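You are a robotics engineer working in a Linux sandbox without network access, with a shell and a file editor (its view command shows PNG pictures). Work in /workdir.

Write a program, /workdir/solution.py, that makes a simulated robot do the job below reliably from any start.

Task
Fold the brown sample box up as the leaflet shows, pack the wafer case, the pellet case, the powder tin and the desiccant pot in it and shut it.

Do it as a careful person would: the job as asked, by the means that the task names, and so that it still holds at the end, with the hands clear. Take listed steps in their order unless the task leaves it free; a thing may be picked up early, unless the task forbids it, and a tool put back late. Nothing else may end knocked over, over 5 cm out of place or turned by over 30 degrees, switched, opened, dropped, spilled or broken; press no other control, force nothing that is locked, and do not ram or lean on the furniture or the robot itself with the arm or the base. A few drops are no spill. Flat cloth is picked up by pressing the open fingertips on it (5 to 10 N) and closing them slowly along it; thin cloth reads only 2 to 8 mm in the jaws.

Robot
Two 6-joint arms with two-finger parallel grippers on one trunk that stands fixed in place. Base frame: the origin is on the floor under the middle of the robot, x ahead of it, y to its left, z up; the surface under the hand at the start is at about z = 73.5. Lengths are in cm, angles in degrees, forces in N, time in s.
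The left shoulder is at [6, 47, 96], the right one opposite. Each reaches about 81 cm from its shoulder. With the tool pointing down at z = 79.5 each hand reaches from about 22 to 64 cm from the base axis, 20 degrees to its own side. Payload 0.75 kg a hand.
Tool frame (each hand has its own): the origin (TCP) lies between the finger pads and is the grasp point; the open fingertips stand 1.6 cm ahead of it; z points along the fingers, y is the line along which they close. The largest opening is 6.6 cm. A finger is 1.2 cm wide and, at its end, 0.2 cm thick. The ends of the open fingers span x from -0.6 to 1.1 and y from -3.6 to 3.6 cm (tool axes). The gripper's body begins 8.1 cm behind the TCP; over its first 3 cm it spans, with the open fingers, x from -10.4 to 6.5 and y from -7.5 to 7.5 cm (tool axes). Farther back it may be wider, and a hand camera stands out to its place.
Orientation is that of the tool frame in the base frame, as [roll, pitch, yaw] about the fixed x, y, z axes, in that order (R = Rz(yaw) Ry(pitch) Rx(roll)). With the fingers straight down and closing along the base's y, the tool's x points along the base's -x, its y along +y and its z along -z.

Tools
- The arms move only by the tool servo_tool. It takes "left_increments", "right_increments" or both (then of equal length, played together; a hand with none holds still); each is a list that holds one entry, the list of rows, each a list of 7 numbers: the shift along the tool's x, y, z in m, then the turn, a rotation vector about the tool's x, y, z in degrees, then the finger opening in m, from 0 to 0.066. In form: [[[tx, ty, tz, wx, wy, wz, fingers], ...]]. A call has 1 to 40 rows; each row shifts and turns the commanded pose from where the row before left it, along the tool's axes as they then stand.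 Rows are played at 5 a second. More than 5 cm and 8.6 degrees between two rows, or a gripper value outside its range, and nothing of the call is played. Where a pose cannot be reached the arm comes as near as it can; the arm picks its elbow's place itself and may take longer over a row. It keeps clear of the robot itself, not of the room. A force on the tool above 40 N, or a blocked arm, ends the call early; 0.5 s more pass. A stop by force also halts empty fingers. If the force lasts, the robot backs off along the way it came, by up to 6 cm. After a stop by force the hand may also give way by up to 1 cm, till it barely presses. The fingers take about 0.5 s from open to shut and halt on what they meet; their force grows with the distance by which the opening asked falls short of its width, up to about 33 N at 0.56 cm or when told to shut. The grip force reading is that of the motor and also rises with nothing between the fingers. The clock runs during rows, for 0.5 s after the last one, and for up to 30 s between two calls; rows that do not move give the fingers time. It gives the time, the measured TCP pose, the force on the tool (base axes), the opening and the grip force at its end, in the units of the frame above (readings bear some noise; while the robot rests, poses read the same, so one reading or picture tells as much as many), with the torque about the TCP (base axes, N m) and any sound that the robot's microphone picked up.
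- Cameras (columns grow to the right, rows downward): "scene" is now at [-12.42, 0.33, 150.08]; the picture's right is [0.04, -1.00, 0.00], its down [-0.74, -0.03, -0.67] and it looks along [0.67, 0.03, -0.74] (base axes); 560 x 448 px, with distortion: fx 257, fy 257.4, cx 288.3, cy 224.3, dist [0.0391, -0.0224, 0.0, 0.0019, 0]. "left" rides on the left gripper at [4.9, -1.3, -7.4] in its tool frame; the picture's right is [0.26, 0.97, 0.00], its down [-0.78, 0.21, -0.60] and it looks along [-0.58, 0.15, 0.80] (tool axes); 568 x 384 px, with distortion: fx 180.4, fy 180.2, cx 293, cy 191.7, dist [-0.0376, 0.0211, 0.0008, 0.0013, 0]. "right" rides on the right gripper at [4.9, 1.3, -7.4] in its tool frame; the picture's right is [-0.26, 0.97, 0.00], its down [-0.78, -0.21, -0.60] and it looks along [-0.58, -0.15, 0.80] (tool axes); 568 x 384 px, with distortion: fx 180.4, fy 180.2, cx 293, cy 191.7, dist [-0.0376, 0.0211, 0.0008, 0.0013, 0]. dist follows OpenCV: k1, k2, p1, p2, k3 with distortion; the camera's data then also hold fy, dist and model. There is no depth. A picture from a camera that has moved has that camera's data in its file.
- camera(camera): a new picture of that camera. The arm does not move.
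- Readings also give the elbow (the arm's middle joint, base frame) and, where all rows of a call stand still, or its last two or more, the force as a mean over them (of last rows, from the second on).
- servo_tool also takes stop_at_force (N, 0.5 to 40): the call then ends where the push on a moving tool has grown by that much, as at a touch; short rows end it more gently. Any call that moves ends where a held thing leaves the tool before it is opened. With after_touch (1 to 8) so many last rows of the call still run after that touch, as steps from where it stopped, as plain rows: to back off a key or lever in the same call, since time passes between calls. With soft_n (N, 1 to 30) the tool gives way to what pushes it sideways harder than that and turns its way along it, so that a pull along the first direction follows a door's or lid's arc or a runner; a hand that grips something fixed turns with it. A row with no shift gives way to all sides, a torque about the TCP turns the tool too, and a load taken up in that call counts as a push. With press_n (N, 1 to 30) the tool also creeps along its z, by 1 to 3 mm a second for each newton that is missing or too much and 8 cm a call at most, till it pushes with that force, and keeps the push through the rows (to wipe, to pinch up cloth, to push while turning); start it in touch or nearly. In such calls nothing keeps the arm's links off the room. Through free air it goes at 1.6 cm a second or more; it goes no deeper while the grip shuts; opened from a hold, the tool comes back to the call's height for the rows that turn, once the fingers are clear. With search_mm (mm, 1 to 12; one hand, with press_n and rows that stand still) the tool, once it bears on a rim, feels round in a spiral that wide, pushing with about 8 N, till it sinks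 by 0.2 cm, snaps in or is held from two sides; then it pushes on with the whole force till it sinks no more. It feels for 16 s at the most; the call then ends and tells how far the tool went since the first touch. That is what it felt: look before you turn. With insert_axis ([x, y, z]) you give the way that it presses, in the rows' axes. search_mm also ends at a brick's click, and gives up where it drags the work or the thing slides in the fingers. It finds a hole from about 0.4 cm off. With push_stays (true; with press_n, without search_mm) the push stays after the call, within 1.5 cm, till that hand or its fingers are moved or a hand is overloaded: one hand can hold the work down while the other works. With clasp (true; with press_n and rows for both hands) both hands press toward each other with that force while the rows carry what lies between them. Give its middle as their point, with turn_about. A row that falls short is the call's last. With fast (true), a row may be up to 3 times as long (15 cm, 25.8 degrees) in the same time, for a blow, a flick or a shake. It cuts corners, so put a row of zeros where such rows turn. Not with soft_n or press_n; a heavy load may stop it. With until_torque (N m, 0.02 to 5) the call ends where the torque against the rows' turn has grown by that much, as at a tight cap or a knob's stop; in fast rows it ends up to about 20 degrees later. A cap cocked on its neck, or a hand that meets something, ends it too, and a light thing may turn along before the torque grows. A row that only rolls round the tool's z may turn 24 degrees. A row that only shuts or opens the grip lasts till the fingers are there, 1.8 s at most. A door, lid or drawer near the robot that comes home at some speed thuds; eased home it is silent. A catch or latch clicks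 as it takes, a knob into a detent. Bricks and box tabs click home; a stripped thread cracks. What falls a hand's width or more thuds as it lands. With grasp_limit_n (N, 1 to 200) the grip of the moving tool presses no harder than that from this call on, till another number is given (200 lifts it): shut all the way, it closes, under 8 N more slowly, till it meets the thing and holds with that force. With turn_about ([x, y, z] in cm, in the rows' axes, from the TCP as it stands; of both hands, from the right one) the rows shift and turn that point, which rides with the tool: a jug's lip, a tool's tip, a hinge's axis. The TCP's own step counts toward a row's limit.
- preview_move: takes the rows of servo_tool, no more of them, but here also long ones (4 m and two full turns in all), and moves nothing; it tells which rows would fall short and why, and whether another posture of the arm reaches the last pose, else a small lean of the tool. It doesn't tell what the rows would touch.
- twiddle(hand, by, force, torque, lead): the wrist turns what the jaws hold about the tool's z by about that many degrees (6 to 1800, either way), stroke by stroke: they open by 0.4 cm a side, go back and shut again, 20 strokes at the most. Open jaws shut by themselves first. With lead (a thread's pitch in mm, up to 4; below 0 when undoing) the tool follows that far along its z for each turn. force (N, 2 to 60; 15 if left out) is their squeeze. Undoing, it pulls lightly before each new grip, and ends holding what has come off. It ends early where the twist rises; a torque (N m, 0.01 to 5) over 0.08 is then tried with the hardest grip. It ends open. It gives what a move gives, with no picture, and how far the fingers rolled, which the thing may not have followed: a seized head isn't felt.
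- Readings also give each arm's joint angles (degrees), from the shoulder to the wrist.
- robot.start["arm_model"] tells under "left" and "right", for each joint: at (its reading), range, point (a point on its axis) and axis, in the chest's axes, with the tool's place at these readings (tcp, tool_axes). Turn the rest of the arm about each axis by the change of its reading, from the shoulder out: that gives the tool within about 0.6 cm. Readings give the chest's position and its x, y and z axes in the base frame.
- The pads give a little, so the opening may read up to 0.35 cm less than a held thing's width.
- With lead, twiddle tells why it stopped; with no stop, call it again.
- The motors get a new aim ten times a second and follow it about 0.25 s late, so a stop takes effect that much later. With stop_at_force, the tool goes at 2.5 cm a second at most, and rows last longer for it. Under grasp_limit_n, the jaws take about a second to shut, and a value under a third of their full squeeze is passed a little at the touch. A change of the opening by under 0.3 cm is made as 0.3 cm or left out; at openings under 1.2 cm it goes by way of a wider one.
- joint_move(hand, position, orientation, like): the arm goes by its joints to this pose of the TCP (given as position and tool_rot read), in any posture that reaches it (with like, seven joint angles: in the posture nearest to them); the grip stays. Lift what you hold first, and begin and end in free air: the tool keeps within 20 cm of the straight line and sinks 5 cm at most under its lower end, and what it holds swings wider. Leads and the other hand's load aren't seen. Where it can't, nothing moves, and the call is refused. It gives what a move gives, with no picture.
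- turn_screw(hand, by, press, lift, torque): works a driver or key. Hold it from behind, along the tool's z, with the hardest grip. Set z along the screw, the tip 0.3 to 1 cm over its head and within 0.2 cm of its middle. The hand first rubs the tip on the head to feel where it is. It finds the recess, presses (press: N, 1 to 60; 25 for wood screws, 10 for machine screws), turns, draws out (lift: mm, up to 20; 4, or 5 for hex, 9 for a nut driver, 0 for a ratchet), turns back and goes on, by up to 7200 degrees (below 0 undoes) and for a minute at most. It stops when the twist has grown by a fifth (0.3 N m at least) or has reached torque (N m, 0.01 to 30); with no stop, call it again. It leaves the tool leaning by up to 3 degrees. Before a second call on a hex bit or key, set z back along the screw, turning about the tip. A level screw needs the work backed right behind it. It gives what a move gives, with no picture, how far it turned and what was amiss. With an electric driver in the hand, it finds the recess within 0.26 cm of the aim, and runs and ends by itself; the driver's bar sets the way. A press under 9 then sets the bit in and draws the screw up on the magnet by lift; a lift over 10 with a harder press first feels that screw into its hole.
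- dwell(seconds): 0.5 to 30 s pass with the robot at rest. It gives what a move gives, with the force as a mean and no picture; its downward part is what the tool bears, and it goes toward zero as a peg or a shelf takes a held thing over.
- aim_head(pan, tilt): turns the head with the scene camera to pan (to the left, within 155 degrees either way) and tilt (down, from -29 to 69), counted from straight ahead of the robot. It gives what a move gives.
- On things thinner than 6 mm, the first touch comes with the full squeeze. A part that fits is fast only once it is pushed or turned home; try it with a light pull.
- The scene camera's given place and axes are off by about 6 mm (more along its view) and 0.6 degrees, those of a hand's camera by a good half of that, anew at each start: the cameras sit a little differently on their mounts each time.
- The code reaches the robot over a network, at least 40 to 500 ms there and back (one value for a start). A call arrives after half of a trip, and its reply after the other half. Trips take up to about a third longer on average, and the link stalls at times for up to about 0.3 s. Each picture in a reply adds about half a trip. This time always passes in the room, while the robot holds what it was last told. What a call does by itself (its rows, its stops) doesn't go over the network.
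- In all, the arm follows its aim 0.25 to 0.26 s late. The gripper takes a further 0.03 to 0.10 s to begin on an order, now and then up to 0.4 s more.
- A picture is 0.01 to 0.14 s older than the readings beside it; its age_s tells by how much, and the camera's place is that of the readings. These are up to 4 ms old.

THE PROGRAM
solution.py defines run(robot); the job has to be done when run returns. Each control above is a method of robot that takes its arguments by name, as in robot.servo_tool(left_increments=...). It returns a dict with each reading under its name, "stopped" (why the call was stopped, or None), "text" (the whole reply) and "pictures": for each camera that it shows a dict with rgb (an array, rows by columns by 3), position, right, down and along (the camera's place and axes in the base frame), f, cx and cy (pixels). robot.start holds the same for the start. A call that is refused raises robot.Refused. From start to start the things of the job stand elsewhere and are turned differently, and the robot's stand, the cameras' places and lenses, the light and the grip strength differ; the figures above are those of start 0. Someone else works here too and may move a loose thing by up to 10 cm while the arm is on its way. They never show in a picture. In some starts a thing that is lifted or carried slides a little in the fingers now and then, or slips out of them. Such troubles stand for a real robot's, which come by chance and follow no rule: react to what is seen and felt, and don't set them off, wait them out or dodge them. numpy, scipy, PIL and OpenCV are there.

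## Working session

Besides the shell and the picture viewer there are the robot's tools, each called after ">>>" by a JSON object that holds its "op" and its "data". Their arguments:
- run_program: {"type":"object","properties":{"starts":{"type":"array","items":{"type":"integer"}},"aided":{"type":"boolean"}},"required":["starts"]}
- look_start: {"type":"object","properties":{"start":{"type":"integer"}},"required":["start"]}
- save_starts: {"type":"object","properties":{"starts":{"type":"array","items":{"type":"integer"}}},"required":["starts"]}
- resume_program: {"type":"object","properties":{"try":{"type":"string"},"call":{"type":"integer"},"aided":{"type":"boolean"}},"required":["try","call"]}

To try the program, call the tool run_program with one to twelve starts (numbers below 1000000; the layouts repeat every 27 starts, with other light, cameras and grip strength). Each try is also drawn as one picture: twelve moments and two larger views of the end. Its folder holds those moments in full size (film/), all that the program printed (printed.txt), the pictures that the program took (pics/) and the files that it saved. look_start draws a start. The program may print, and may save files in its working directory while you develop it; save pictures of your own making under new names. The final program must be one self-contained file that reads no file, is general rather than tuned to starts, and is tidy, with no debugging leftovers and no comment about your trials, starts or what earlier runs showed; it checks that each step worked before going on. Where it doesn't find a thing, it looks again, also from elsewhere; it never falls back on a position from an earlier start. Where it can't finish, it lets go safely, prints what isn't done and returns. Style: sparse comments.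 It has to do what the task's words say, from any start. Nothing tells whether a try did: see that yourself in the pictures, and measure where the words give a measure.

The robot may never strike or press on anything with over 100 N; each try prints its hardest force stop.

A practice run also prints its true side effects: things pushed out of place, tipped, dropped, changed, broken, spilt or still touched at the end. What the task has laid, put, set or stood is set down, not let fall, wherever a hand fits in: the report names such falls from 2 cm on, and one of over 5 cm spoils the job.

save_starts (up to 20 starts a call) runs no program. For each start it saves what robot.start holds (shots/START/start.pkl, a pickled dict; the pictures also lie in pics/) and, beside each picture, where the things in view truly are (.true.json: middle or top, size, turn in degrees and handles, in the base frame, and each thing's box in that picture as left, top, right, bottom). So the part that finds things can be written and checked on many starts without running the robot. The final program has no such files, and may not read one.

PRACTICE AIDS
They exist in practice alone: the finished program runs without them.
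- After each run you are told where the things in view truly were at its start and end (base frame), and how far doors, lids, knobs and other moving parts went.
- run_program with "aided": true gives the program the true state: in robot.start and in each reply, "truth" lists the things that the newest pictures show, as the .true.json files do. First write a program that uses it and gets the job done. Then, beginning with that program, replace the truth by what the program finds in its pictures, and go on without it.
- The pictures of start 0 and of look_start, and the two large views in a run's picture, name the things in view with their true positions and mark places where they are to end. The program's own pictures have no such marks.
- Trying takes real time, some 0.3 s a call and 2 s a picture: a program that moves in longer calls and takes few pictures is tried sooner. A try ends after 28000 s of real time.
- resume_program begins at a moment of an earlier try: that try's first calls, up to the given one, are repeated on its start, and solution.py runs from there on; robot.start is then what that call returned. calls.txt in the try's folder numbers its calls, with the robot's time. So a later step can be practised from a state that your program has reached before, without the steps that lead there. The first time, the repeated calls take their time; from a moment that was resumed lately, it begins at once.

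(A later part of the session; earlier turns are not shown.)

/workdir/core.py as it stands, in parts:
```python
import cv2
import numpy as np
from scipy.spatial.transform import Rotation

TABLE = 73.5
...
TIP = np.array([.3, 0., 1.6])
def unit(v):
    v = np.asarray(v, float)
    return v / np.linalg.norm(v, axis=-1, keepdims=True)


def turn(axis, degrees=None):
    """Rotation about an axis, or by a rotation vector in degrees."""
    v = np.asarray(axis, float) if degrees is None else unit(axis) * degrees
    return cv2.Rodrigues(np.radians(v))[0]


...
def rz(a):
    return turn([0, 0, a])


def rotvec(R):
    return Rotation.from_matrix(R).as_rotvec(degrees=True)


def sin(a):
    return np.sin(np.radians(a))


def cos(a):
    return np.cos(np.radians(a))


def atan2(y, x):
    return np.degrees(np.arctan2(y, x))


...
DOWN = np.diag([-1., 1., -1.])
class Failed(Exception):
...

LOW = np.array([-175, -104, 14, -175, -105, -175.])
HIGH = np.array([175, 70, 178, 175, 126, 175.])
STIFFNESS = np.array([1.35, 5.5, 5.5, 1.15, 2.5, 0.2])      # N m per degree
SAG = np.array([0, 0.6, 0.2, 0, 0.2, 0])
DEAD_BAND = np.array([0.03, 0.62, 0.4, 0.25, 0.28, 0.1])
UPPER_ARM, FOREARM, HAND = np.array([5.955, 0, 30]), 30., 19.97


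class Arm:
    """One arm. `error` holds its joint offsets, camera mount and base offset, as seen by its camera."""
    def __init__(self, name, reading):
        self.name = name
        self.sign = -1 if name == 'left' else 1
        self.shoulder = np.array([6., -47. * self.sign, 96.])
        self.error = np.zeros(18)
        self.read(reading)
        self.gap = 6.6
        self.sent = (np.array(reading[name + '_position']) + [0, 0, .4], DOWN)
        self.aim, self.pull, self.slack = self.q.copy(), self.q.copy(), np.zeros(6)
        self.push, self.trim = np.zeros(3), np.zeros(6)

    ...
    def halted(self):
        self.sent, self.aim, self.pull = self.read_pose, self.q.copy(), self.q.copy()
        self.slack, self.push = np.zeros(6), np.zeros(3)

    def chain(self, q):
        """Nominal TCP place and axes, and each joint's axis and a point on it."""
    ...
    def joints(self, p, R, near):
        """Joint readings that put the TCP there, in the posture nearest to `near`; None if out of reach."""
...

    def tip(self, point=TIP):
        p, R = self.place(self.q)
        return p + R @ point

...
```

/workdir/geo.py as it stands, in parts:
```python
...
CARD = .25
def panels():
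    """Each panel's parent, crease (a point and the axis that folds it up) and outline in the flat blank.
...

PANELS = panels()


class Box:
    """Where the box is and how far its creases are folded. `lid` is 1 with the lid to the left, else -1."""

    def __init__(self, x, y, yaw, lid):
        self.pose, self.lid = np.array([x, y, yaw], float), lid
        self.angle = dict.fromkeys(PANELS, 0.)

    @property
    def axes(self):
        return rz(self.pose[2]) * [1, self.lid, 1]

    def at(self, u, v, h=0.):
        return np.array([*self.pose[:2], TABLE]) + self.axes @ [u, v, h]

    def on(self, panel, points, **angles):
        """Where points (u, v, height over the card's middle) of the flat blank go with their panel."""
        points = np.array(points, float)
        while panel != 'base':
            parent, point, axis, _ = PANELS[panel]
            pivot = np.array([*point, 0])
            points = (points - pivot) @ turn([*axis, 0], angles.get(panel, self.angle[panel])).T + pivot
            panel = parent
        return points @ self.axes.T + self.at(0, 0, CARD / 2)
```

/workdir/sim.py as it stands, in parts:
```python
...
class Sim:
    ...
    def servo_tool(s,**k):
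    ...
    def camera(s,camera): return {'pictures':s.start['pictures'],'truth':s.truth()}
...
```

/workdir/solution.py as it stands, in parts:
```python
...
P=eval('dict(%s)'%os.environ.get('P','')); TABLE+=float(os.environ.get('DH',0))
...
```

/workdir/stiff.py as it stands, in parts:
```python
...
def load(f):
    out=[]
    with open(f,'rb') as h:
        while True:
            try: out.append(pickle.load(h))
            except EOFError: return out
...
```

View /workdir/v/a.jpg

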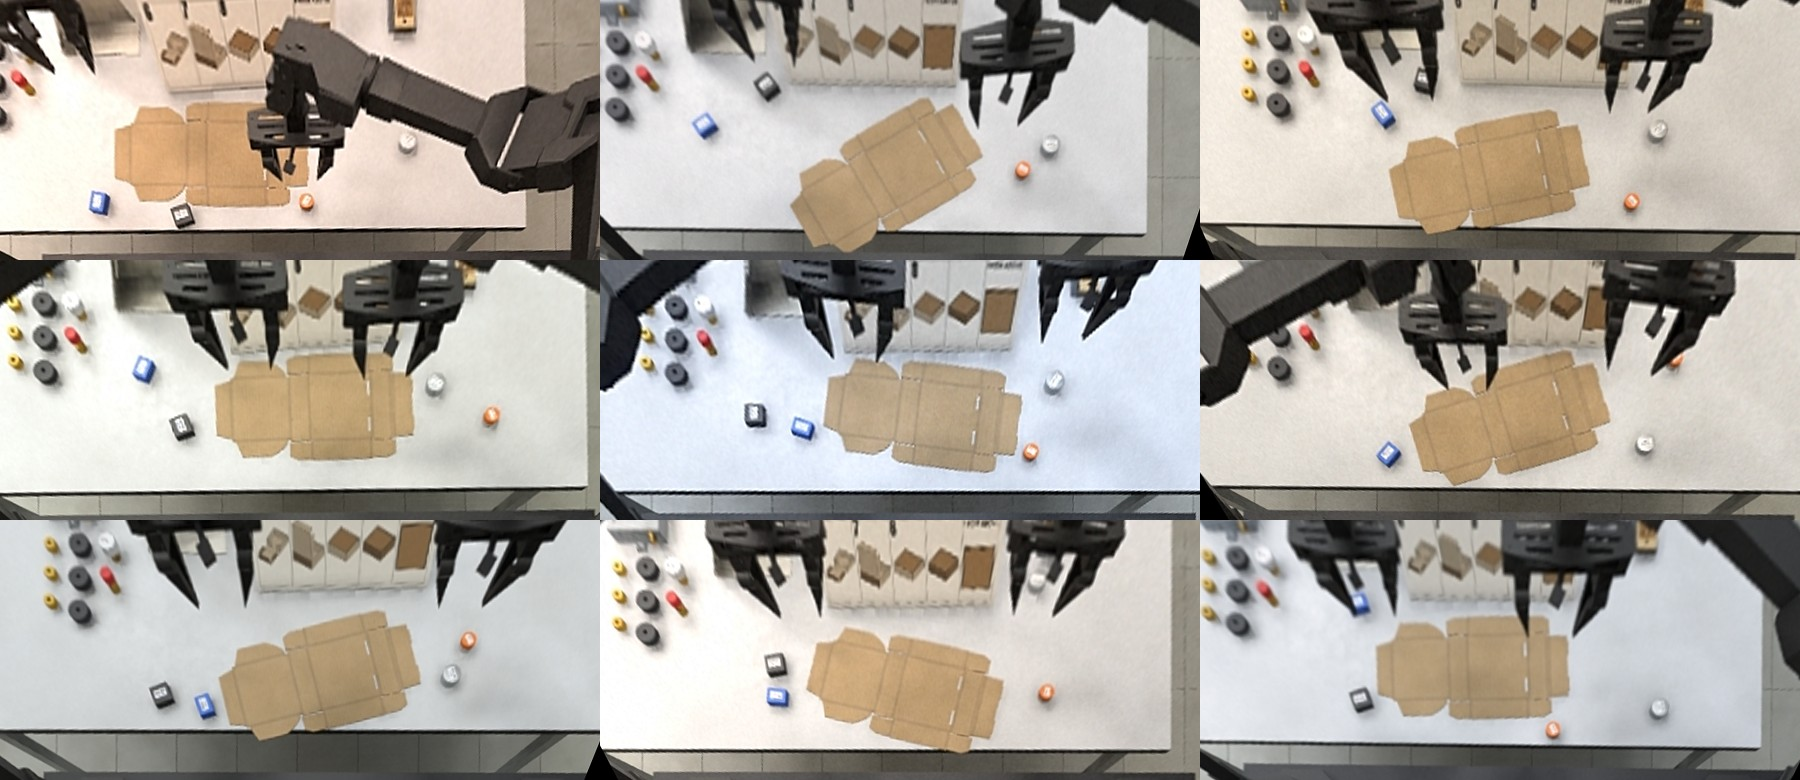

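```bash
cd /workdir && cat runs/*/log.txt runs/*/printed.txt 2>/dev/null | grep -o "# [a-zA-Z].*" | grep -v STAGE | sed 's/ aim .*//; s/[0-9.-]\+/N/g' | cut -c1-260 | sort | uniq -c | sort -rn | head -20; python3 - <<'E'
import pickle,glob
seen=set()
for f in glob.glob('runs/*/log.pkl'):
    with open(f,'rb') as h:
        while True:
            try: a,o=pickle.load(h)
            except Exception: break
            if o.get('stopped') or 'reach' in o['text'] or 'heard' in o['text']:
                t=' | '.join(l for l in o['text'].split('\n') if not l.startswith(('time','left_','right_','chest','head pan')))
                if t[:40] not in seen: seen.add(t[:40]); print(f,repr(o.get('stopped')),t[:500],'\n')
print(o.keys())
E
```

```text
      6 # right hand out of reach, approached as far as the arm can: row N (row N: the arm would meet the robot's body; short by N cm and N degrees)
      4 # stops so far: N, the hardest at N N | stopped in row N (right hand): the force on the tool passed its limit at N N (the readings are from after the stop); the commanded pose is now the measured one
      4 # right hand out of reach, approached as far as the arm can: row N (row N: joint N at its end (N is at the shoulder); short by N cm and N degrees)
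      2 # stops so far: N, the hardest at N N | stopped in row N (left hand): the force on the tool passed its limit at N N (the readings are from after the stop); the commanded pose is now the measured one
      2 # right hand out of reach, approached as far as the arm can: row N (row N: the arm can't take that pose from this posture; short by N cm and N degrees)
      1 # heard: click, click
runs/029_start10/log.pkl None right joints allow a turn about the tool's z of: [130.0, -220.0] | heard: click, click 

runs/026_start10/log.pkl 'stopped in row 16 (left hand): the force on the tool passed its limit at 40 N (the readings are from after the stop); the commanded pose is now the measured one' left joints allow a turn about the tool's z of: [210.0, -130.0] | stops so far: 1, the hardest at 40 N | stopped in row 16 (left hand): the force on the tool passed its limit at 40 N (the readings are from after the stop); the commanded pose is now the measured one 

runs/023_start23/log.pkl None right hand out of reach, approached as far as the arm can: row 2 (row 2: the arm would meet the robot's body; short by 1.7 cm and 2.0 degrees) | right joints allow a turn about the tool's z of: [160.0, -20.0] 

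dict_keys(['stopped', 'text', 'time', 'left_position', 'left_tool_rot', 'left_contact_force', 'left_wrist_torque', 'left_finger_gap', 'left_grasp_force', 'left_joint angles', 'left_elbow', 'right_position', 'right_tool_rot', 'right_contact_force', 'right_wrist_torque', 'right_finger_gap', 'right_grasp_force', 'right_joint angles', 'right_elbow', "left joints allow a turn about the tool's z of", "right joints allow a turn about the tool's z of", 'chest position', 'chest axes', 'head pan, tilt', 'truth'])
```

```bash
cd /workdir && python3 - <<'E'
s=open('core.py').read()
a=s.index("    def tip(self, point=TIP):")
s=s[:a]+'''    def reach(self, p, R, point=TIP, give=16):
        """Joints that bring a point of the hand to p, with its axes at most `give` degrees from R; or None."""
        for lean in LEANS[np.linalg.norm(LEANS, axis=1) <= give + .1]:
            S = turn(lean) @ R
            q = self.joints(p - S @ point, S, self.aim)
            if q is not None and (LOW < q).all() and (q < HIGH).all():
                tcp, axes = self.chain(q)[:2]
                if tcp[0] > TRUNK + 9.5 * max(axes[0, 2], 0):
                    return q

    def tip(self, point=TIP):
        p, R = self.place(self.q)
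        return p + R @ point

    def aimed(self, point=TIP):
        p, R = self.place(self.aim)
        return p + R @ point, R

    def row(self, q, push, gap, point):
        """Rows that take the joints to q and bear with `push`, allowing for their give and friction."""
        p, R, axes, points = self.chain(q)
        pull = q + (np.cross(axes, p + R @ point - points) @ push) / 100 / STIFFNESS
        self.slack = np.clip(self.slack + (pull - self.pull) / .15, -1, 1)
        self.aim, self.pull, self.push, self.gap = q, pull, push, gap
        p, R = self.chain(pull - SAG + DEAD_BAND * self.slack)[:2]
        p0, R0 = self.sent
        self.sent = (p, R)
        w = rotvec(R0.T @ R)
        n = int(max(np.linalg.norm(p - p0) / 4.95, np.linalg.norm(w) / 8.55)) + 1
        return [[*((R0 @ turn(w * i / n)).T @ (p - p0) / n / 100), *(w / n), gap / 100] for i in range(n)]

    def rows(self, ways):
        def solve(p, R):
            q = self.reach(p, R, way.point, way.give)
            if q is None:
                raise Failed('the %s hand cannot reach %s' % (self.name, p.round()))
            return q
        out = []
        for way in ways:
            p0, R0 = self.aimed(way.point)
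            p1 = p0 if way.p is None else np.asarray(way.p, float)
            w = rotvec(R0.T @ self.place(solve(p1, R0 if way.R is None else way.R))[1])
            f0, f1 = self.push, np.zeros(3) if way.push is None else np.asarray(way.push, float)
            g0, g1 = self.gap, self.gap if way.gap is None else float(np.clip(way.gap, 0, 6.6))
            n = int(max(np.linalg.norm(p1 - p0) / way.step, np.linalg.norm(w) / 7.5, way.rows - .5)) + 1
            for k in np.arange(1, n + 1) / n:
                gap = g0 + (g1 - g0) * k
                if k < 1 and min(abs(gap - self.gap), abs(gap - g1)) < .31:
                    gap = self.gap
                out += self.row(solve(p0 + (p1 - p0) * k, R0 @ turn(w * k)), f0 + (f1 - f0) * k, gap, way.point)
        return [[float(x) for x in r] for r in out]


class Way:
    """A waypoint for a point of the hand; `step` is in cm per row, `push` the force to bear with."""

    def __init__(self, p=None, R=None, gap=None, push=None, step=3.5, rows=1, point=TIP, give=16):
        self.p, self.R, self.gap, self.push = p, R, gap, push
        self.step, self.rows, self.point, self.give = step, rows, np.asarray(point, float), give


class Body:
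    def __init__(self, robot):
        self.robot = robot
        self.arms = self.left, self.right = Arm('left', robot.start), Arm('right', robot.start)
        self.clicks = 0

    def read(self, reply):
        for arm in self.arms:
            arm.read(reply)
        self.clicks += reply['text'].partition('heard:')[2].split('\\n')[0].count('click')

    def move(self, *plans, **options):
        """Plays (arm, waypoints) pairs together."""
        planned = {arm: copy.copy(arm) for arm, _ in plans}
        rows = {arm: planned[arm].rows(ways) for arm, ways in plans}
        n = max(map(len, rows.values()))
        for arm, r in rows.items():
            vars(arm).update(vars(planned[arm]))
            r += [[0., 0., 0., 0., 0., 0., arm.gap / 100]] * (n - len(r))
        for i in range(0, n, 40):
            reply = self.robot.servo_tool(**{a.name + '_increments': [r[i:i + 40]] for a, r in rows.items()}, **options)
            self.read(reply)
            self.note(reply, rows)
            if reply['stopped']:
                for arm in rows:
                    arm.halted()
                raise Failed('a move was stopped')

    def note(self, reply, rows):
        pass
'''
s=s.replace("import cv2\n","import copy\n\nimport cv2\n",1)
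s=s.replace("self.push, self.trim = np.zeros(3), np.zeros(6)","self.push = np.zeros(3)")
s=s.replace("UPPER_ARM, FOREARM, HAND = np.array([5.955, 0, 30]), 30., 19.97\n","""UPPER_ARM, FOREARM, HAND = np.array([5.955, 0, 30]), 30., 19.97
TRUNK = 25.      # an upright hand has to stay ahead of this
LEANS = np.array([[0, 0, 0]] + [[a * cos(b), a * sin(b), 0] for a in range(2, 41, 2) for b in range(0, 360, 30)])
""")
s=s.replace("LOW = np.array([-175, -104, 14, -175, -105, -175.])","LOW = np.array([-175, -104, 14, -175, 13, -175.])")
open('core.py','w').write(s)

s=open('geo.py').read()
a=s.index("class Box:")
s=s[:a]+'''CREASES = list(PANELS)[1:]


class Box:
    """Where the box is and how far its creases are folded. `lid` is 1 with the lid to the left, else -1."""

    def __init__(self, x, y, yaw, lid, angle=None):
        self.pose, self.lid = np.array([x, y, yaw], float), lid
        self.angle = dict(angle or dict.fromkeys(CREASES, 0.))

    @property
    def axes(self):
        return rz(self.pose[2]) * [1, self.lid, 1]

    def at(self, u, v, h=0.):
        return np.array([*self.pose[:2], TABLE]) + self.axes @ [u, v, h]

    def frames(self, **angles):
        """For each panel, the axes and origin that take its part of the flat blank into the room."""
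        out = {'base': (self.axes, self.at(0, 0, CARD / 2))}
        for name in CREASES:
            parent, point, axis, _ = PANELS[name]
            (R, origin), fold = out[parent], turn([*axis, 0], angles.get(name, self.angle[name]))
            out[name] = R @ fold, origin + R @ (np.eye(3) - fold) @ [*point, 0]
        return out

    def on(self, panel, points, **angles):
        """Where points (u, v, height over the card's middle) of the flat blank go with their panel."""
        R, origin = self.frames(**angles)[panel]
        return np.asarray(points, float) @ R.T + origin

    def corners(self):
        return np.vstack([np.array(PANELS[n][3]) @ R.T[:2] + origin for n, (R, origin) in self.frames().items()])

    def hides(self, eye, rays, panels=PANELS, **angles):
        """Which of the rays from `eye` meet one of the panels."""
        hit, frames = np.zeros(len(rays), bool), self.frames(**angles)
        for name in panels:
            R, origin = frames[name]
            corners = np.array(PANELS[name][3]) @ R.T[:2] + origin - eye
            walls = np.cross(corners, np.roll(corners, 1, 0))
            hit |= (walls * np.sign(walls @ corners.mean(0))[:, None] @ rays.T > 0).all(0)
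        return hit


def lineage(name):
    """The creases that carry a panel."""
    return [] if name == 'base' else [name] + lineage(PANELS[name][0])


def rim():
    """Points along the edges of all panels, the directions of those edges, and whose they are."""
    out = []
    for i, (_, _, _, outline) in enumerate(PANELS.values()):
        outline = np.c_[outline, np.zeros(len(outline))]
        for a, b in zip(outline, np.roll(outline, 1, 0)):
            length = np.linalg.norm(b - a)
            for s in np.linspace(.4, length - .4, int(length / .6)) if length > 1.2 else ():
                out.append((a + unit(b - a) * s, unit(b - a), outline.mean(0), i))
    return map(np.array, zip(*out))


RIM, RIM_ALONG, RIM_MIDDLE, RIM_PANEL = rim()
CARRIES = np.array([[crease in lineage(name) for crease in CREASES] for name in PANELS])
'''
open('geo.py','w').write(s.replace("PANELS = panels()\n\n\nCREASES","PANELS = panels()\nCREASES"))
E
cat > eye.py <<'E'


# ---------------------------------------------------------------- seeing the box

class Head:
    """Carries the scene camera; its `error` is laid out like an arm's."""
    name, q = 'scene', None

    def __init__(self):
        self.error = np.zeros(18)

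    def place(self, q, error=None):
        return np.zeros(3), np.eye(3)


class View:
    """A picture, sorted into card (1), bare surroundings (-1) and what the dark robot may hide (0)."""

    def __init__(self, picture, holder):
        self.holder, self.q = holder, holder.q
        self.lens = np.array([[picture['f'], 0, picture['cx']], [0, picture.get('fy', picture['f']), picture['cy']], [0, 0, 1.]])
        self.dist = np.array(picture.get('dist', [0] * 5), float)
        p, R = holder.place(self.q, np.zeros(18))
        axes = Rotation.from_matrix(np.array([picture[k] for k in ('right', 'down', 'along')]).T).as_matrix()
        self.mount = R.T @ (picture['position'] - p), R.T @ axes
        rgb = cv2.GaussianBlur(picture['rgb'].astype(np.float32), (0, 0), .7)
        light = rgb.mean(2)
        white = rgb[(light > .75 * np.percentile(light, 92)) & (rgb[..., 0] < 1.3 * rgb[..., 2])]
        self.rgb = rgb / (np.median(white, 0) if len(white) > 500 else np.percentile(light, 98)).astype(np.float32)
        red, blue = self.rgb[..., 0], self.rgb[..., 2]
        self.brown = red - blue
        card = (self.brown > .15 * (red + blue)) & (self.brown > .07)
        self.sort = np.where(card, 1., np.where(self.rgb.mean(2) > .42, -1., 0.)).astype(np.float32)
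        self.aim()

    def pose(self, error):
        p, R = self.holder.place(self.q, error)
        return p + R @ (self.mount[0] + error[6:9]), R @ turn(error[9:12]) @ self.mount[1]

    def aim(self):
        self.eye, self.axes = self.pose(self.holder.error)

    def project(self, points):
        x, y, z = np.moveaxis((np.asarray(points) - self.eye) @ self.axes, -1, 0)
        x, y = (np.clip(a / np.maximum(z, 1e-3), -3, 3) for a in (x, y))
        k1, k2, p1, p2, k3 = self.dist
        r = x * x + y * y
        k = 1 + (k1 * r + k2 * r * r + k3 * r ** 3) * (r < 5)
        x, y = x * k + 2 * p1 * x * y + p2 * (r + 2 * x * x), y * k + 2 * p2 * x * y + p1 * (r + 2 * y * y)
        return np.stack([x, y], -1) * self.lens.diagonal()[:2] + self.lens[:2, 2]

    def rays(self, pixels):
        flat = cv2.undistortPoints(np.asarray(pixels, float).reshape(-1, 1, 2), self.lens, self.dist)[:, 0]
        return np.c_[flat, np.ones(len(flat))] @ self.axes.T

    @staticmethod
    def sample(image, pixels):
        return cv2.remap(image, pixels.astype(np.float32), None, cv2.INTER_LINEAR)

    def grid(self, centre):
        """Rays towards the surroundings of a point, and the signed area of card that each one sees."""
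        scale = np.linalg.norm(centre - self.eye) / self.lens[0, 0]
        step = int(np.clip(.6 / scale, 2, 6))
        v, u = np.mgrid[:self.sort.shape[0]:step, :self.sort.shape[1]:step].reshape(2, -1)
        rays, sort = unit(self.rays(np.c_[u, v])), self.sort[v, u]
        near = (np.linalg.norm(np.cross(rays, centre - self.eye), axis=1) < 42) & (sort != 0)
        return rays[near], sort[near] * (step * scale) ** 2

    def outline(self, box, radius):
        """Compares the box's outline with the picture, within `radius` cm.

        Gives how far the edge lies outside each point (pixels), the weight of that, how it changes with
        the box's pose and creases and with the camera's pose, and which points should have been seen."""
        frames = box.frames()
        R, origin = (np.array(a)[RIM_PANEL] for a in zip(*frames.values()))
        points, along, middle = (np.einsum('nij,nj->ni', R, a) for a in (RIM, RIM_ALONG, RIM_MIDDLE))
        out = unit(np.cross(points + origin - self.eye, along))
        out *= np.sign(np.sum(out * (points - middle), 1))[:, None]
        points += origin + R[:, :, 2] * CARD / 2 * np.sign(np.sum(out * R[:, :, 2], 1))[:, None]
        pixels = self.project(points)
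        keep = ((pixels > 5) & (pixels < np.array(self.sort.shape[::-1]) - 6)).all(1)
        keep &= ~box.hides(self.eye, points + .15 * out - self.eye) & ~box.hides(self.eye, points + .6 * out - self.eye)
        if not keep.any():
            return None
        points, along, out, pixels, panel = (a[keep] for a in (points, along, out, pixels, RIM_PANEL))
        normal = unit((self.project(points + .01 * along) - pixels) @ [[0, 1], [-1, 0]])
        scale = np.sum((self.project(points + .01 * out) - pixels) * normal, 1) / .01
        normal, scale = normal * np.sign(scale)[:, None], np.abs(scale)
        span = np.maximum(radius * scale, 2)

        steps = np.linspace(-1, 1, 41)
        line = pixels[:, None] + (span[:, None] * steps)[..., None] * normal[:, None]
        width = np.maximum(span / 20, 1)[:, None, None] * normal[:, None]
        drop = self.sample(self.brown, line - width) - self.sample(self.brown, line + width)
        inside, outside = (self.sample(self.sort, line + k * (width + 2 * normal[:, None])) for k in (-1, 1))
        drop *= (inside > .3) & (outside < -.3)
        best = (drop * (1 - .5 * steps ** 2)).argmax(1)
        drop = np.maximum(drop - .7 * drop[np.arange(len(best)), best, None], 0) * (np.abs(np.arange(41) - best[:, None]) < 12)
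        found = drop.max(1) > .012
        offset = span * (drop @ steps) / (drop.sum(1) + 1e-9)
        weight = found / (1 + (offset / np.maximum(span / 3, 1)) ** 2) / (1 + (.15 * scale) ** 2 + (span / 4) ** 2)

        pull = out * scale[:, None]
        by_box = [pull[:, 0], pull[:, 1], np.radians(np.cross(points - box.at(0, 0), pull)[:, 2])]
        for name, carried in zip(CREASES, CARRIES[panel].T):
            (S, origin), (_, point, axis, _) = frames[name], PANELS[name]
            by_box.append(carried * np.radians(np.cross((points - origin) @ S - [*point, 0], pull @ S) @ [*axis, 0]))
        by_camera = -np.c_[pull, np.radians(np.cross(points - self.eye, pull))]
        due = (inside[:, 20] != 0) & (outside[:, 20] != 0)
        return offset, weight, np.array(by_box).T, by_camera, due

    def sensitivity(self):
        """How the camera's place and axes change with the errors of what holds it."""
        poses = [self.pose(self.holder.error + step) for step in np.eye(18) * .01]
        return np.array([[*(eye - self.eye), *rotvec(axes @ self.axes.T)] for eye, axes in poses]).T / .01


class Eyes:
    """Follows the box in the pictures, and learns the errors of the arms and cameras from the flat blank."""

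    DOUBT = np.tile([1, 1, 1, 3, 3, 3, .25, .25, .25, .3, .3, .3, .5, .5, .5, .4, .4, .4], (3, 1))
    DOUBT[2, 6:12] = .7
    JITTER = np.array([.05, .05, .05, .1, .1, .1, .4])

    def __init__(self, body):
        self.robot, self.head = body.robot, Head()
        self.holders = [*body.arms, self.head]
        self.knowledge = np.diag(self.DOUBT.ravel() ** -2)

    def take(self, *holders):
        return [View(self.robot.camera(camera=h.name)['pictures'][h.name], h) for h in holders]

    def fit(self, box, views, radii, learn=False):
        """Refines the box on its outline; gives the share of the outline that the pictures bear out."""
        n = 3 + len(CREASES)
        angles = np.array([box.angle[name] for name in CREASES])
        x = start = np.r_[box.pose, angles, np.ravel([h.error for h in self.holders])]
        prior = block_diag(np.diag(np.r_[5, 5, 10, np.where(angles == 0, 1e-3, 5)] ** -2),
                           self.knowledge * (1 if learn else 1e6))
        for radius in radii:
            H, g, seen = prior.copy(), prior @ (start - x), np.zeros(2)
            for view in views:
                compared = view.outline(box, radius)
                if compared is None:
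                    continue
                offset, weight, by_box, by_camera, due = compared
                A = np.zeros((len(offset), len(x) + 1))
                A[:, :n], A[:, -1] = by_box, offset
                if learn:
                    first = n + 18 * self.holders.index(view.holder)
                    A[:, first:first + 18] = by_camera @ view.sensitivity()
                C = np.c_[by_camera, np.ones(len(offset))] * self.JITTER
                WA, WC = A.T * weight, C.T * weight
                M = WA @ A - WA @ C @ np.linalg.solve(WC @ C + np.eye(7), WC @ A)
                H, g, seen = H + M[:-1, :-1], g + M[:-1, -1], seen + [(due & (weight > 0)).sum(), due.sum()]
            x = x + np.linalg.solve(H, g)
            box.pose = x[:3]
            box.angle.update(zip(CREASES, np.where(angles == 0, 0, x[3:n])))
            if learn:
                for holder, error in zip(self.holders, x[n:].reshape(3, 18)):
                    holder.error = error
                for view in views:
                    view.aim()
        if learn:
            self.knowledge = np.linalg.inv(np.linalg.inv(H)[n:, n:])
        self.spread = np.sqrt(np.linalg.inv(H).diagonal()[:n])
        return seen[0] / (seen[1] + 20)

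    def scan(self, box, views, name, angles):
        """Sets a crease to the one of these angles that covers the card in the pictures best."""
        moving = [n for n in PANELS if name in lineage(n)]
        score = -.02 * np.abs(angles - box.angle[name])
        for view in views:
            rays, area = view.grid(box.at(0, 0))
            free = ~box.hides(view.eye, rays, set(PANELS) - set(moving))
            rays, area = rays[free], area[free]
            score += [area @ box.hides(view.eye, rays, moving, **{name: a}) for a in angles]
        box.angle[name] = angles[score.argmax()] or .1

    def search(self, view, angle=None, lids=(1, -1)):
        """Finds the box anywhere on the table in a scene picture."""
        rays, area = view.grid(np.array([45., 0, TABLE]))
        spots = view.eye + rays * ((TABLE - view.eye[2]) / rays[:, 2:])
        count, labels, stats, _ = cv2.connectedComponentsWithStats((view.sort > 0).astype(np.uint8))
        pixel = view.project(spots).round().astype(int)
        blob = labels[pixel[:, 1], pixel[:, 0]] * (spots[:, 0] < 72)
        middle = spots[blob == 1 + np.bincount(blob, minlength=count + 1)[1:].argmax()].mean(0)
        options = []
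        for lid in lids:
            for yaw in range(-90, 90, 8):
                box = Box(*middle[:2], yaw, lid, angle)
                box.pose[:2] += (middle - spots[box.hides(view.eye, rays)].mean(0))[:2]
                options.append((area @ box.hides(view.eye, rays), box))
        box = max(options, key=lambda o: o[0])[1]
        return box if self.fit(box, [view], (3, 2, 1.2, .8)) > .6 else None
E
sed -i 's/^from scipy.spatial.transform import Rotation/from scipy.linalg import block_diag\nfrom scipy.spatial.transform import Rotation/' core.py
cat > lib.py <<'E'
import pickle,json,glob,time,os,sys
exec(''.join(open('/workdir/'+f).read() for f in('core.py','geo.py','eye.py')))
np.set_printoptions(precision=2,suppress=True,linewidth=200)
class Stub:
    def __init__(s,n): s.start=pickle.load(open(f'/workdir/shots/{n}/start.pkl','rb'))
def things(n): return {t['name']:t for f in('scene','left','right') for t in json.load(open(f'/workdir/shots/{n}/pics/000_{f}.true.json'))['things']}
def draw(view,box,rot=True):
    im=(np.clip(view.rgb,0,1.2)*210).astype(np.uint8)[...,::-1].copy(); k=3 if view.q is None else 1
    im=cv2.resize(im,None,fx=k,fy=k,interpolation=cv2.INTER_CUBIC)
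    for n,(R,o) in box.frames().items():
        c=np.array(PANELS[n][3])@R.T[:2]+o; P=np.vstack([np.linspace(a,b,12) for a,b in zip(c,np.roll(c,-1,0))])
        cv2.polylines(im,[(((view.project(P)+.5)*k-.5)*16).astype(np.int32)],True,(0,0,255),1,cv2.LINE_AA,4)
    if k==3:
        u,v=(view.project(box.at(0,6))*3).astype(int); u=np.clip(u,284,1300); return im[v-192:v+192,u-284:u+284]
    return cv2.rotate(im,cv2.ROTATE_180)
def sheet(ims,n=3,scale=1):
    ims=list(ims)
    while len(ims)%n: ims.append(ims[0]*0)
    im=np.vstack([np.hstack(ims[i:i+n]) for i in range(0,len(ims),n)])
    cv2.imwrite('/workdir/v/a.jpg',cv2.resize(im,None,fx=scale,fy=scale,interpolation=cv2.INTER_AREA),[1,88])
E
cat > t2.py <<'E'
from lib import *
for n in range(27):
    r=Stub(n); E=Eyes(Body(r)); t=time.time(); v=View(r.start['pictures']['scene'],E.head); b=E.search(v); T=things(n)['brown sample box']
    if b is None: print(n,None); continue
    print(n,b.lid,b.pose-[*T['centre'][:2],(T['yaw']+90)%180-90],'%.2f %.1fs'%(E.fit(b,[v],(.8,)),time.time()-t),end=' | ' if n%2==0 else '\n')
E
python3 t2.py
```

```text
0 -1 [ 1.16  0.84 -0.33] 0.90 0.2s | 1 -1 [ 0.74 13.63 -2.45] 0.72 0.2s
2 1 [-0.47  1.01  0.74] 0.90 0.2s | 3 1 [0.69 0.   0.2 ] 0.91 0.2s
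4 -1 [-6.64 11.17 -0.27] 0.74 0.2s | 5 1 [ 0.23  2.23 -0.06] 0.88 0.2s
6 1 [1.69 0.95 0.2 ] 0.90 0.2s | 7 1 [ 0.96  0.09 -0.42] 0.90 0.2s
8 1 [0.77 0.15 0.43] 0.91 0.2s | 9 1 [0.46 0.16 0.71] 0.89 0.2s
10 1 [0.68 1.75 0.99] 0.89 0.2s | 11 1 [0.18 0.07 0.74] 0.90 0.2s
12 1 [ 0.65  0.41 -0.26] 0.89 0.2s | 13 1 [-0.03  0.56  0.04] 0.90 0.2s
14 1 [ 0.58  1.07 -0.72] 0.90 0.2s | 15 1 [ 0.62 -0.86  0.52] 0.88 0.2s
16 1 [ 0.53  0.04 -0.43] 0.90 0.2s | 17 1 [0.05 0.16 0.24] 0.90 0.2s
18 1 [-0.08  0.42 -0.53] 0.88 0.2s | 19 1 [ 0.28 -0.12 -0.05] 0.89 0.2s
20 1 [ 0.78  0.51 -0.2 ] 0.90 0.2s | 21 -1 [-6.09 11.02  1.76] 0.75 0.2s
22 1 [ 0.29 -0.9  -0.25] 0.89 0.2s | 23 1 [ 0.14 -0.47 -0.06] 0.87 0.2s
24 1 [ 0.48 -1.5  -1.  ] 0.89 0.2s | 25 1 [ 1.65  0.83 -0.5 ] 0.89 0.2s
26 1 [-1.79 -0.46  0.8 ] 0.90 0.2s | 
```

```bash
cd /workdir && python3 - <<'E'
s=open('eye.py').read()
a=s.index("        options = []\n")
s=s[:a]+'''
        def guess(yaw, lid):
            box = Box(*middle[:2], yaw, lid, angle)
            box.pose[:2] += (middle - spots[box.hides(view.eye, rays)].mean(0))[:2]
            return box

        def overlap(box):
            return area @ box.hides(view.eye, rays)
        boxes = [max((guess(yaw, lid) for yaw in range(-90, 90, 8)), key=overlap) for lid in lids]
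        share = {box: self.fit(box, [view], (3, 2, 1.2, .8)) for box in boxes}
        box = max(boxes, key=overlap)
        return box if share[box] > .6 else None
'''
s=s.replace("""                H, g, seen = H + M[:-1, :-1], g + M[:-1, -1], seen + [(due & (weight > 0)).sum(), due.sum()]""",
"""                H, g, seen = H + M[:-1, :-1], g + M[:-1, -1], seen + [(due & met).sum(), due.sum()]""")
s=s.replace("offset, weight, by_box, by_camera, due = compared","offset, weight, by_box, by_camera, due, met = compared")
s=s.replace("return offset, weight, np.array(by_box).T, by_camera, due","return offset, weight, np.array(by_box).T, by_camera, due, found & (np.abs(offset) < 1 + .25 * scale)")
open('eye.py','w').write(s)
E
python3 t2.py | grep -c -- " -1 "
cat > job0.py <<'E'


# ---------------------------------------------------------------- the job

# For the calibration: how far the camera swings outward, the hand tilts back and outward, and its height.
SURVEY = ((20, 0, 10, 16), (0, -5, 35, 8), (-15, 25, 5, 7), (45, -15, -5, 9),
          (90, 25, 10, 7), (100, -22, 28, 8), (80, 0, 0, 11), (30, 10, 25, 6))


class Job:
    def __init__(self, robot):
        self.robot, self.body = robot, Body(robot)
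        self.eyes, self.move = Eyes(self.body), self.body.move

    def rise(self, arm, height):
        p = arm.aimed()[0]
        return [Way(rows=2)] * bool(arm.push.any()) + [Way([p[0], p[1], max(p[2], TABLE + height)], give=30)]

    def aside(self):
        """Takes the hands out of the way, and a picture of the table."""
        self.move(*[(arm, self.rise(arm, 14) + [Way([32, arm.shoulder[1], 96], DOWN, step=4.5, give=30)]) for arm in self.body.arms])
        return self.eyes.take(self.eyes.head)[0]

    def spot(self, v, span):
        """A place across the blank at v, as near to the arms' best reach as `span` allows."""
        return np.clip(42 - self.box.at(0, v)[0], -span, span), v

    def calibrate(self):
        self.box = self.eyes.search(self.aside())
        self.fore, self.aft = (self.body.right, self.body.left)[::self.box.lid]
        views = []
        for swing, back, out, height in SURVEY:
            plans = []
            for arm, v in (self.fore, -9), (self.aft, 21):
                R = turn([arm.sign * out, -back, 0]) @ rz(arm.sign * swing) @ DOWN
                sight = R @ [-.25, 0, 1]
                p = self.box.at(*self.spot(v, 6)) + sight / sight[2] * height
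                for k in np.linspace(0, 1, 11):
                    there = p + k * ([40, -28 * arm.sign, p[2]] - p)
                    if arm.reach(there, R, give=0) is not None:
                        break
                plans.append((arm, [Way(there, R, 6.6, step=4.5)]))
            self.move(*plans)
            views += self.eyes.take(*self.body.arms)
        self.scene = self.aside()
        return self.eyes.fit(self.box, views + [self.scene], (4, 3, 2, 1.2, .7, .4, .25, .25), learn=True)
E
cat > dev0.py <<'E'

# ---- dev helpers
import pickle,os
np.set_printoptions(precision=2, suppress=True, linewidth=200)
STD = ('time','left_','right_','chest','head pan','left joints','right joints')
def say(*a):
    with open('log.txt','a') as f: print(*a,file=f)
def _note(self, o, rows):
    ex=' | '.join(l for l in o['text'].split('\n') if not l.startswith(STD))[:200]
    for a in rows:
        p,R=a.aimed(); R2=a.place(a.q)[1]
        say('%.1f'%o['time'],a.name[0],('# '+ex) if ex else '','aim',p-[0,0,TABLE],'err',a.tip()-p,'rot',rotvec(R2@R.T).round(1),'push',a.push.round(0),'F',a.force.round(0),'gap',a.opening,o[a.name+'_grasp_force'])
Body.note=_note
TRUTH={}
def _take(self,*holders):
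    out=[]
    for h in holders:
        o=self.robot.camera(camera=h.name); out.append(View(o['pictures'][h.name],h))
        for t in o.get('truth') or []: TRUTH[t['name']]=t
        with open('views.pkl','ab') as f: pickle.dump(dict(name=h.name,q=h.q,error=h.error,truth=o.get('truth'),time=o['time'],gap=getattr(h,'opening',0)),f)
    return out
Eyes.take=_take
def run(robot):
    J=Job(robot); B=J.body
    say('share',J.calibrate(),J.box.pose,TRUTH['brown sample box'])
    for h in J.eyes.holders: say(h.name,h.error)
    for n in('wafer case','pellet case','powder tin','desiccant pot'):
        p=np.array(TRUTH[n]['centre']); arm=B.left if p[1]>8 else B.right
        R=rz(atan2(*(p-arm.shoulder)[1::-1]))@DOWN
        J.move((arm,J.rise(arm,10)+[Way(p+[.5,-.5,7],R,6.6,give=40)])); J.eyes.take(arm)
    for arm in B.arms:
        p=np.array([38,arm.shoulder[1]*.7,90.]); say('joint_move')
        o=robot.joint_move(hand=arm.name,position=list(p),orientation=[180,0,180]); B.read(o); say(o['text'][-300:] if 0 else '',arm.read_pose[0]-p)
        arm.halted(); arm.sent=(p,DOWN); arm.aim=arm.pull=arm.reach(*arm.place(arm.q),point=np.zeros(3))
    for d in([2,2,3],[-2,-2,-3],[2,-2,3],[-2,2,-3]):
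        J.move(*[(a,[Way(np.array([38,a.shoulder[1]*.7,88.])+d,DOWN)]) for a in B.arms])
E
cat core.py geo.py eye.py job0.py dev0.py > solution.py
python3 - <<'E'
# dry run: reach only
from lib import *
exec(open('job0.py').read())
for n in range(27):
    r=Stub(n); r.camera=lambda camera:r.start; J=Job(r); J.eyes.fit0=J.eyes.fit; rows=[0]; worst=[99]
    def mv(*pl):
        rows[0]+=max(len(a.rows(w)) for a,w in pl); P=[a.aimed()[0] for a,w in pl]; worst[0]=min(worst[0],np.linalg.norm(P[0]-P[1]))
    J.move=mv; f=J.eyes.fit; J.eyes.fit=lambda b,v,rad,learn=False: 0 if learn else f(b,v,rad)
    try: J.calibrate(); print(n,rows[0],'%.0f'%worst[0],end=' | ')
    except Failed as e: print(n,e)
E
```

```text
1
0 82 30 | Traceback (most recent call last):
  File "<stdin>", line 9, in <module>
  File "<string>", line 30, in calibrate
AttributeError: 'NoneType' object has no attribute 'lid'
```

```bash
cd /workdir && python3 t2.py | tr '|' '\n' | awk '{print $1,$2,$(NF-1)}' | tr '\n' ';'; python3 - <<'E'
from lib import *
exec(open('job0.py').read())
for n in range(27):
    r=Stub(n); r.camera=lambda camera:r.start; J=Job(r); rows=[0]; worst=[99]
    def mv(*pl):
        rows[0]+=max(len(a.rows(w)) for a,w in pl); P=[a.aimed()[0] for a,w in pl]; worst[0]=min(worst[0],np.linalg.norm(P[0]-P[1]))
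    T=things(n)['brown sample box']; J.eyes.search=lambda v:Box(*T['centre'][:2],(T['yaw']+90)%180-90,-1 if n==0 else 1)
    J.move=mv; J.eyes.fit=lambda b,v,rad,learn=False: 0
    try: J.calibrate(); print(n,rows[0],'%.0f'%worst[0],end=' | ')
    except Failed as e: print(n,e)
r=Stub(1); E=Eyes(Body(r)); v=View(r.start['pictures']['scene'],E.head); b=Box(47,20,-1,1); print(E.fit(b,[v],(3,2,1.2,.8)),b.pose)
im=draw(v,b); v.rgb=np.repeat((v.sort[...,None]+1)/2,3,2); sheet([im,draw(v,b)],2)
E
```

```text
0 -1 0.89;1 None 1;2 1 0.89;3 1 0.91;4 1 0.89;5 1 0.88;6 1 0.90;7 1 0.90;8 1 0.91;9 1 0.89;10 1 0.89;11 1 0.90;12 1 0.89;13 1 0.90;14 1 0.89;15 1 0.88;16 1 0.90;17 1 0.90;18 1 0.87;19 1 0.85;20 1 0.88;21 1 0.84;22 1 0.88;23 1 0.87;24 1 0.89;25 1 0.89;26 1 0.90;0 81 31 | 1 92 20 | 2 78 31 | 3 85 30 | 4 81 33 | 5 83 30 | 6 80 32 | 7 80 31 | 8 77 31 | 9 82 33 | 10 78 30 | 11 79 30 | 12 82 30 | 13 78 30 | 14 80 30 | 15 82 31 | 16 79 31 | 17 82 30 | 18 85 31 | 19 77 31 | 20 81 31 | 21 82 32 | 22 78 31 | 23 80 30 | 24 80 30 | 25 83 30 | 26 80 31 | 0.8899082568807339 [47.08 21.08 -0.12]awk: cmd. line:1: (FILENAME=- FNR=28) fatal: attempt to access field -1
```

View /workdir/v/a.jpg

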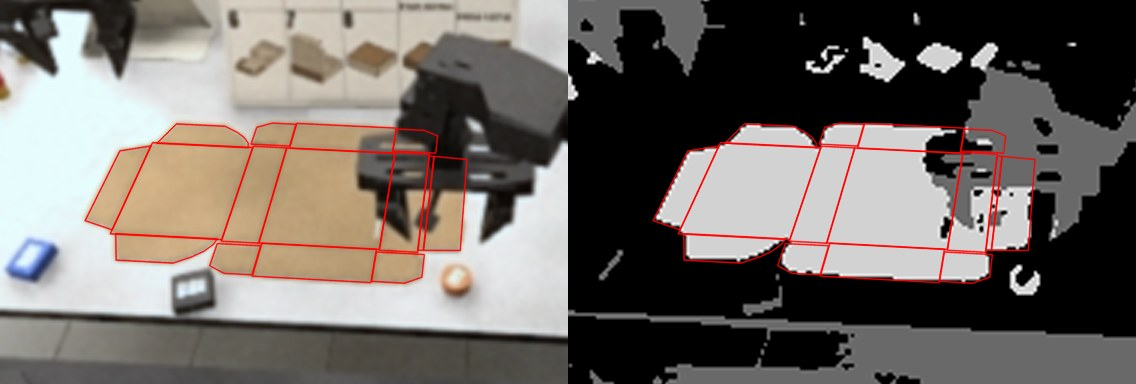

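```bash
cd /workdir && sed -i 's/self.rgb.mean(2) > .42/self.rgb.mean(2) > .5/; s/def grid(self, centre):/def grid(self, centre, radius=36):/; s/axis=1) < 42)/axis=1) < radius)/; s/view.grid(np.array(\[45., 0, TABLE\]))/view.grid(np.array([45., 0, TABLE]), 62)/' eye.py && python3 t2.py | grep -c None; cat core.py geo.py eye.py job0.py dev0.py > solution.py; python3 -m py_compile solution.py
```

```text
1
```

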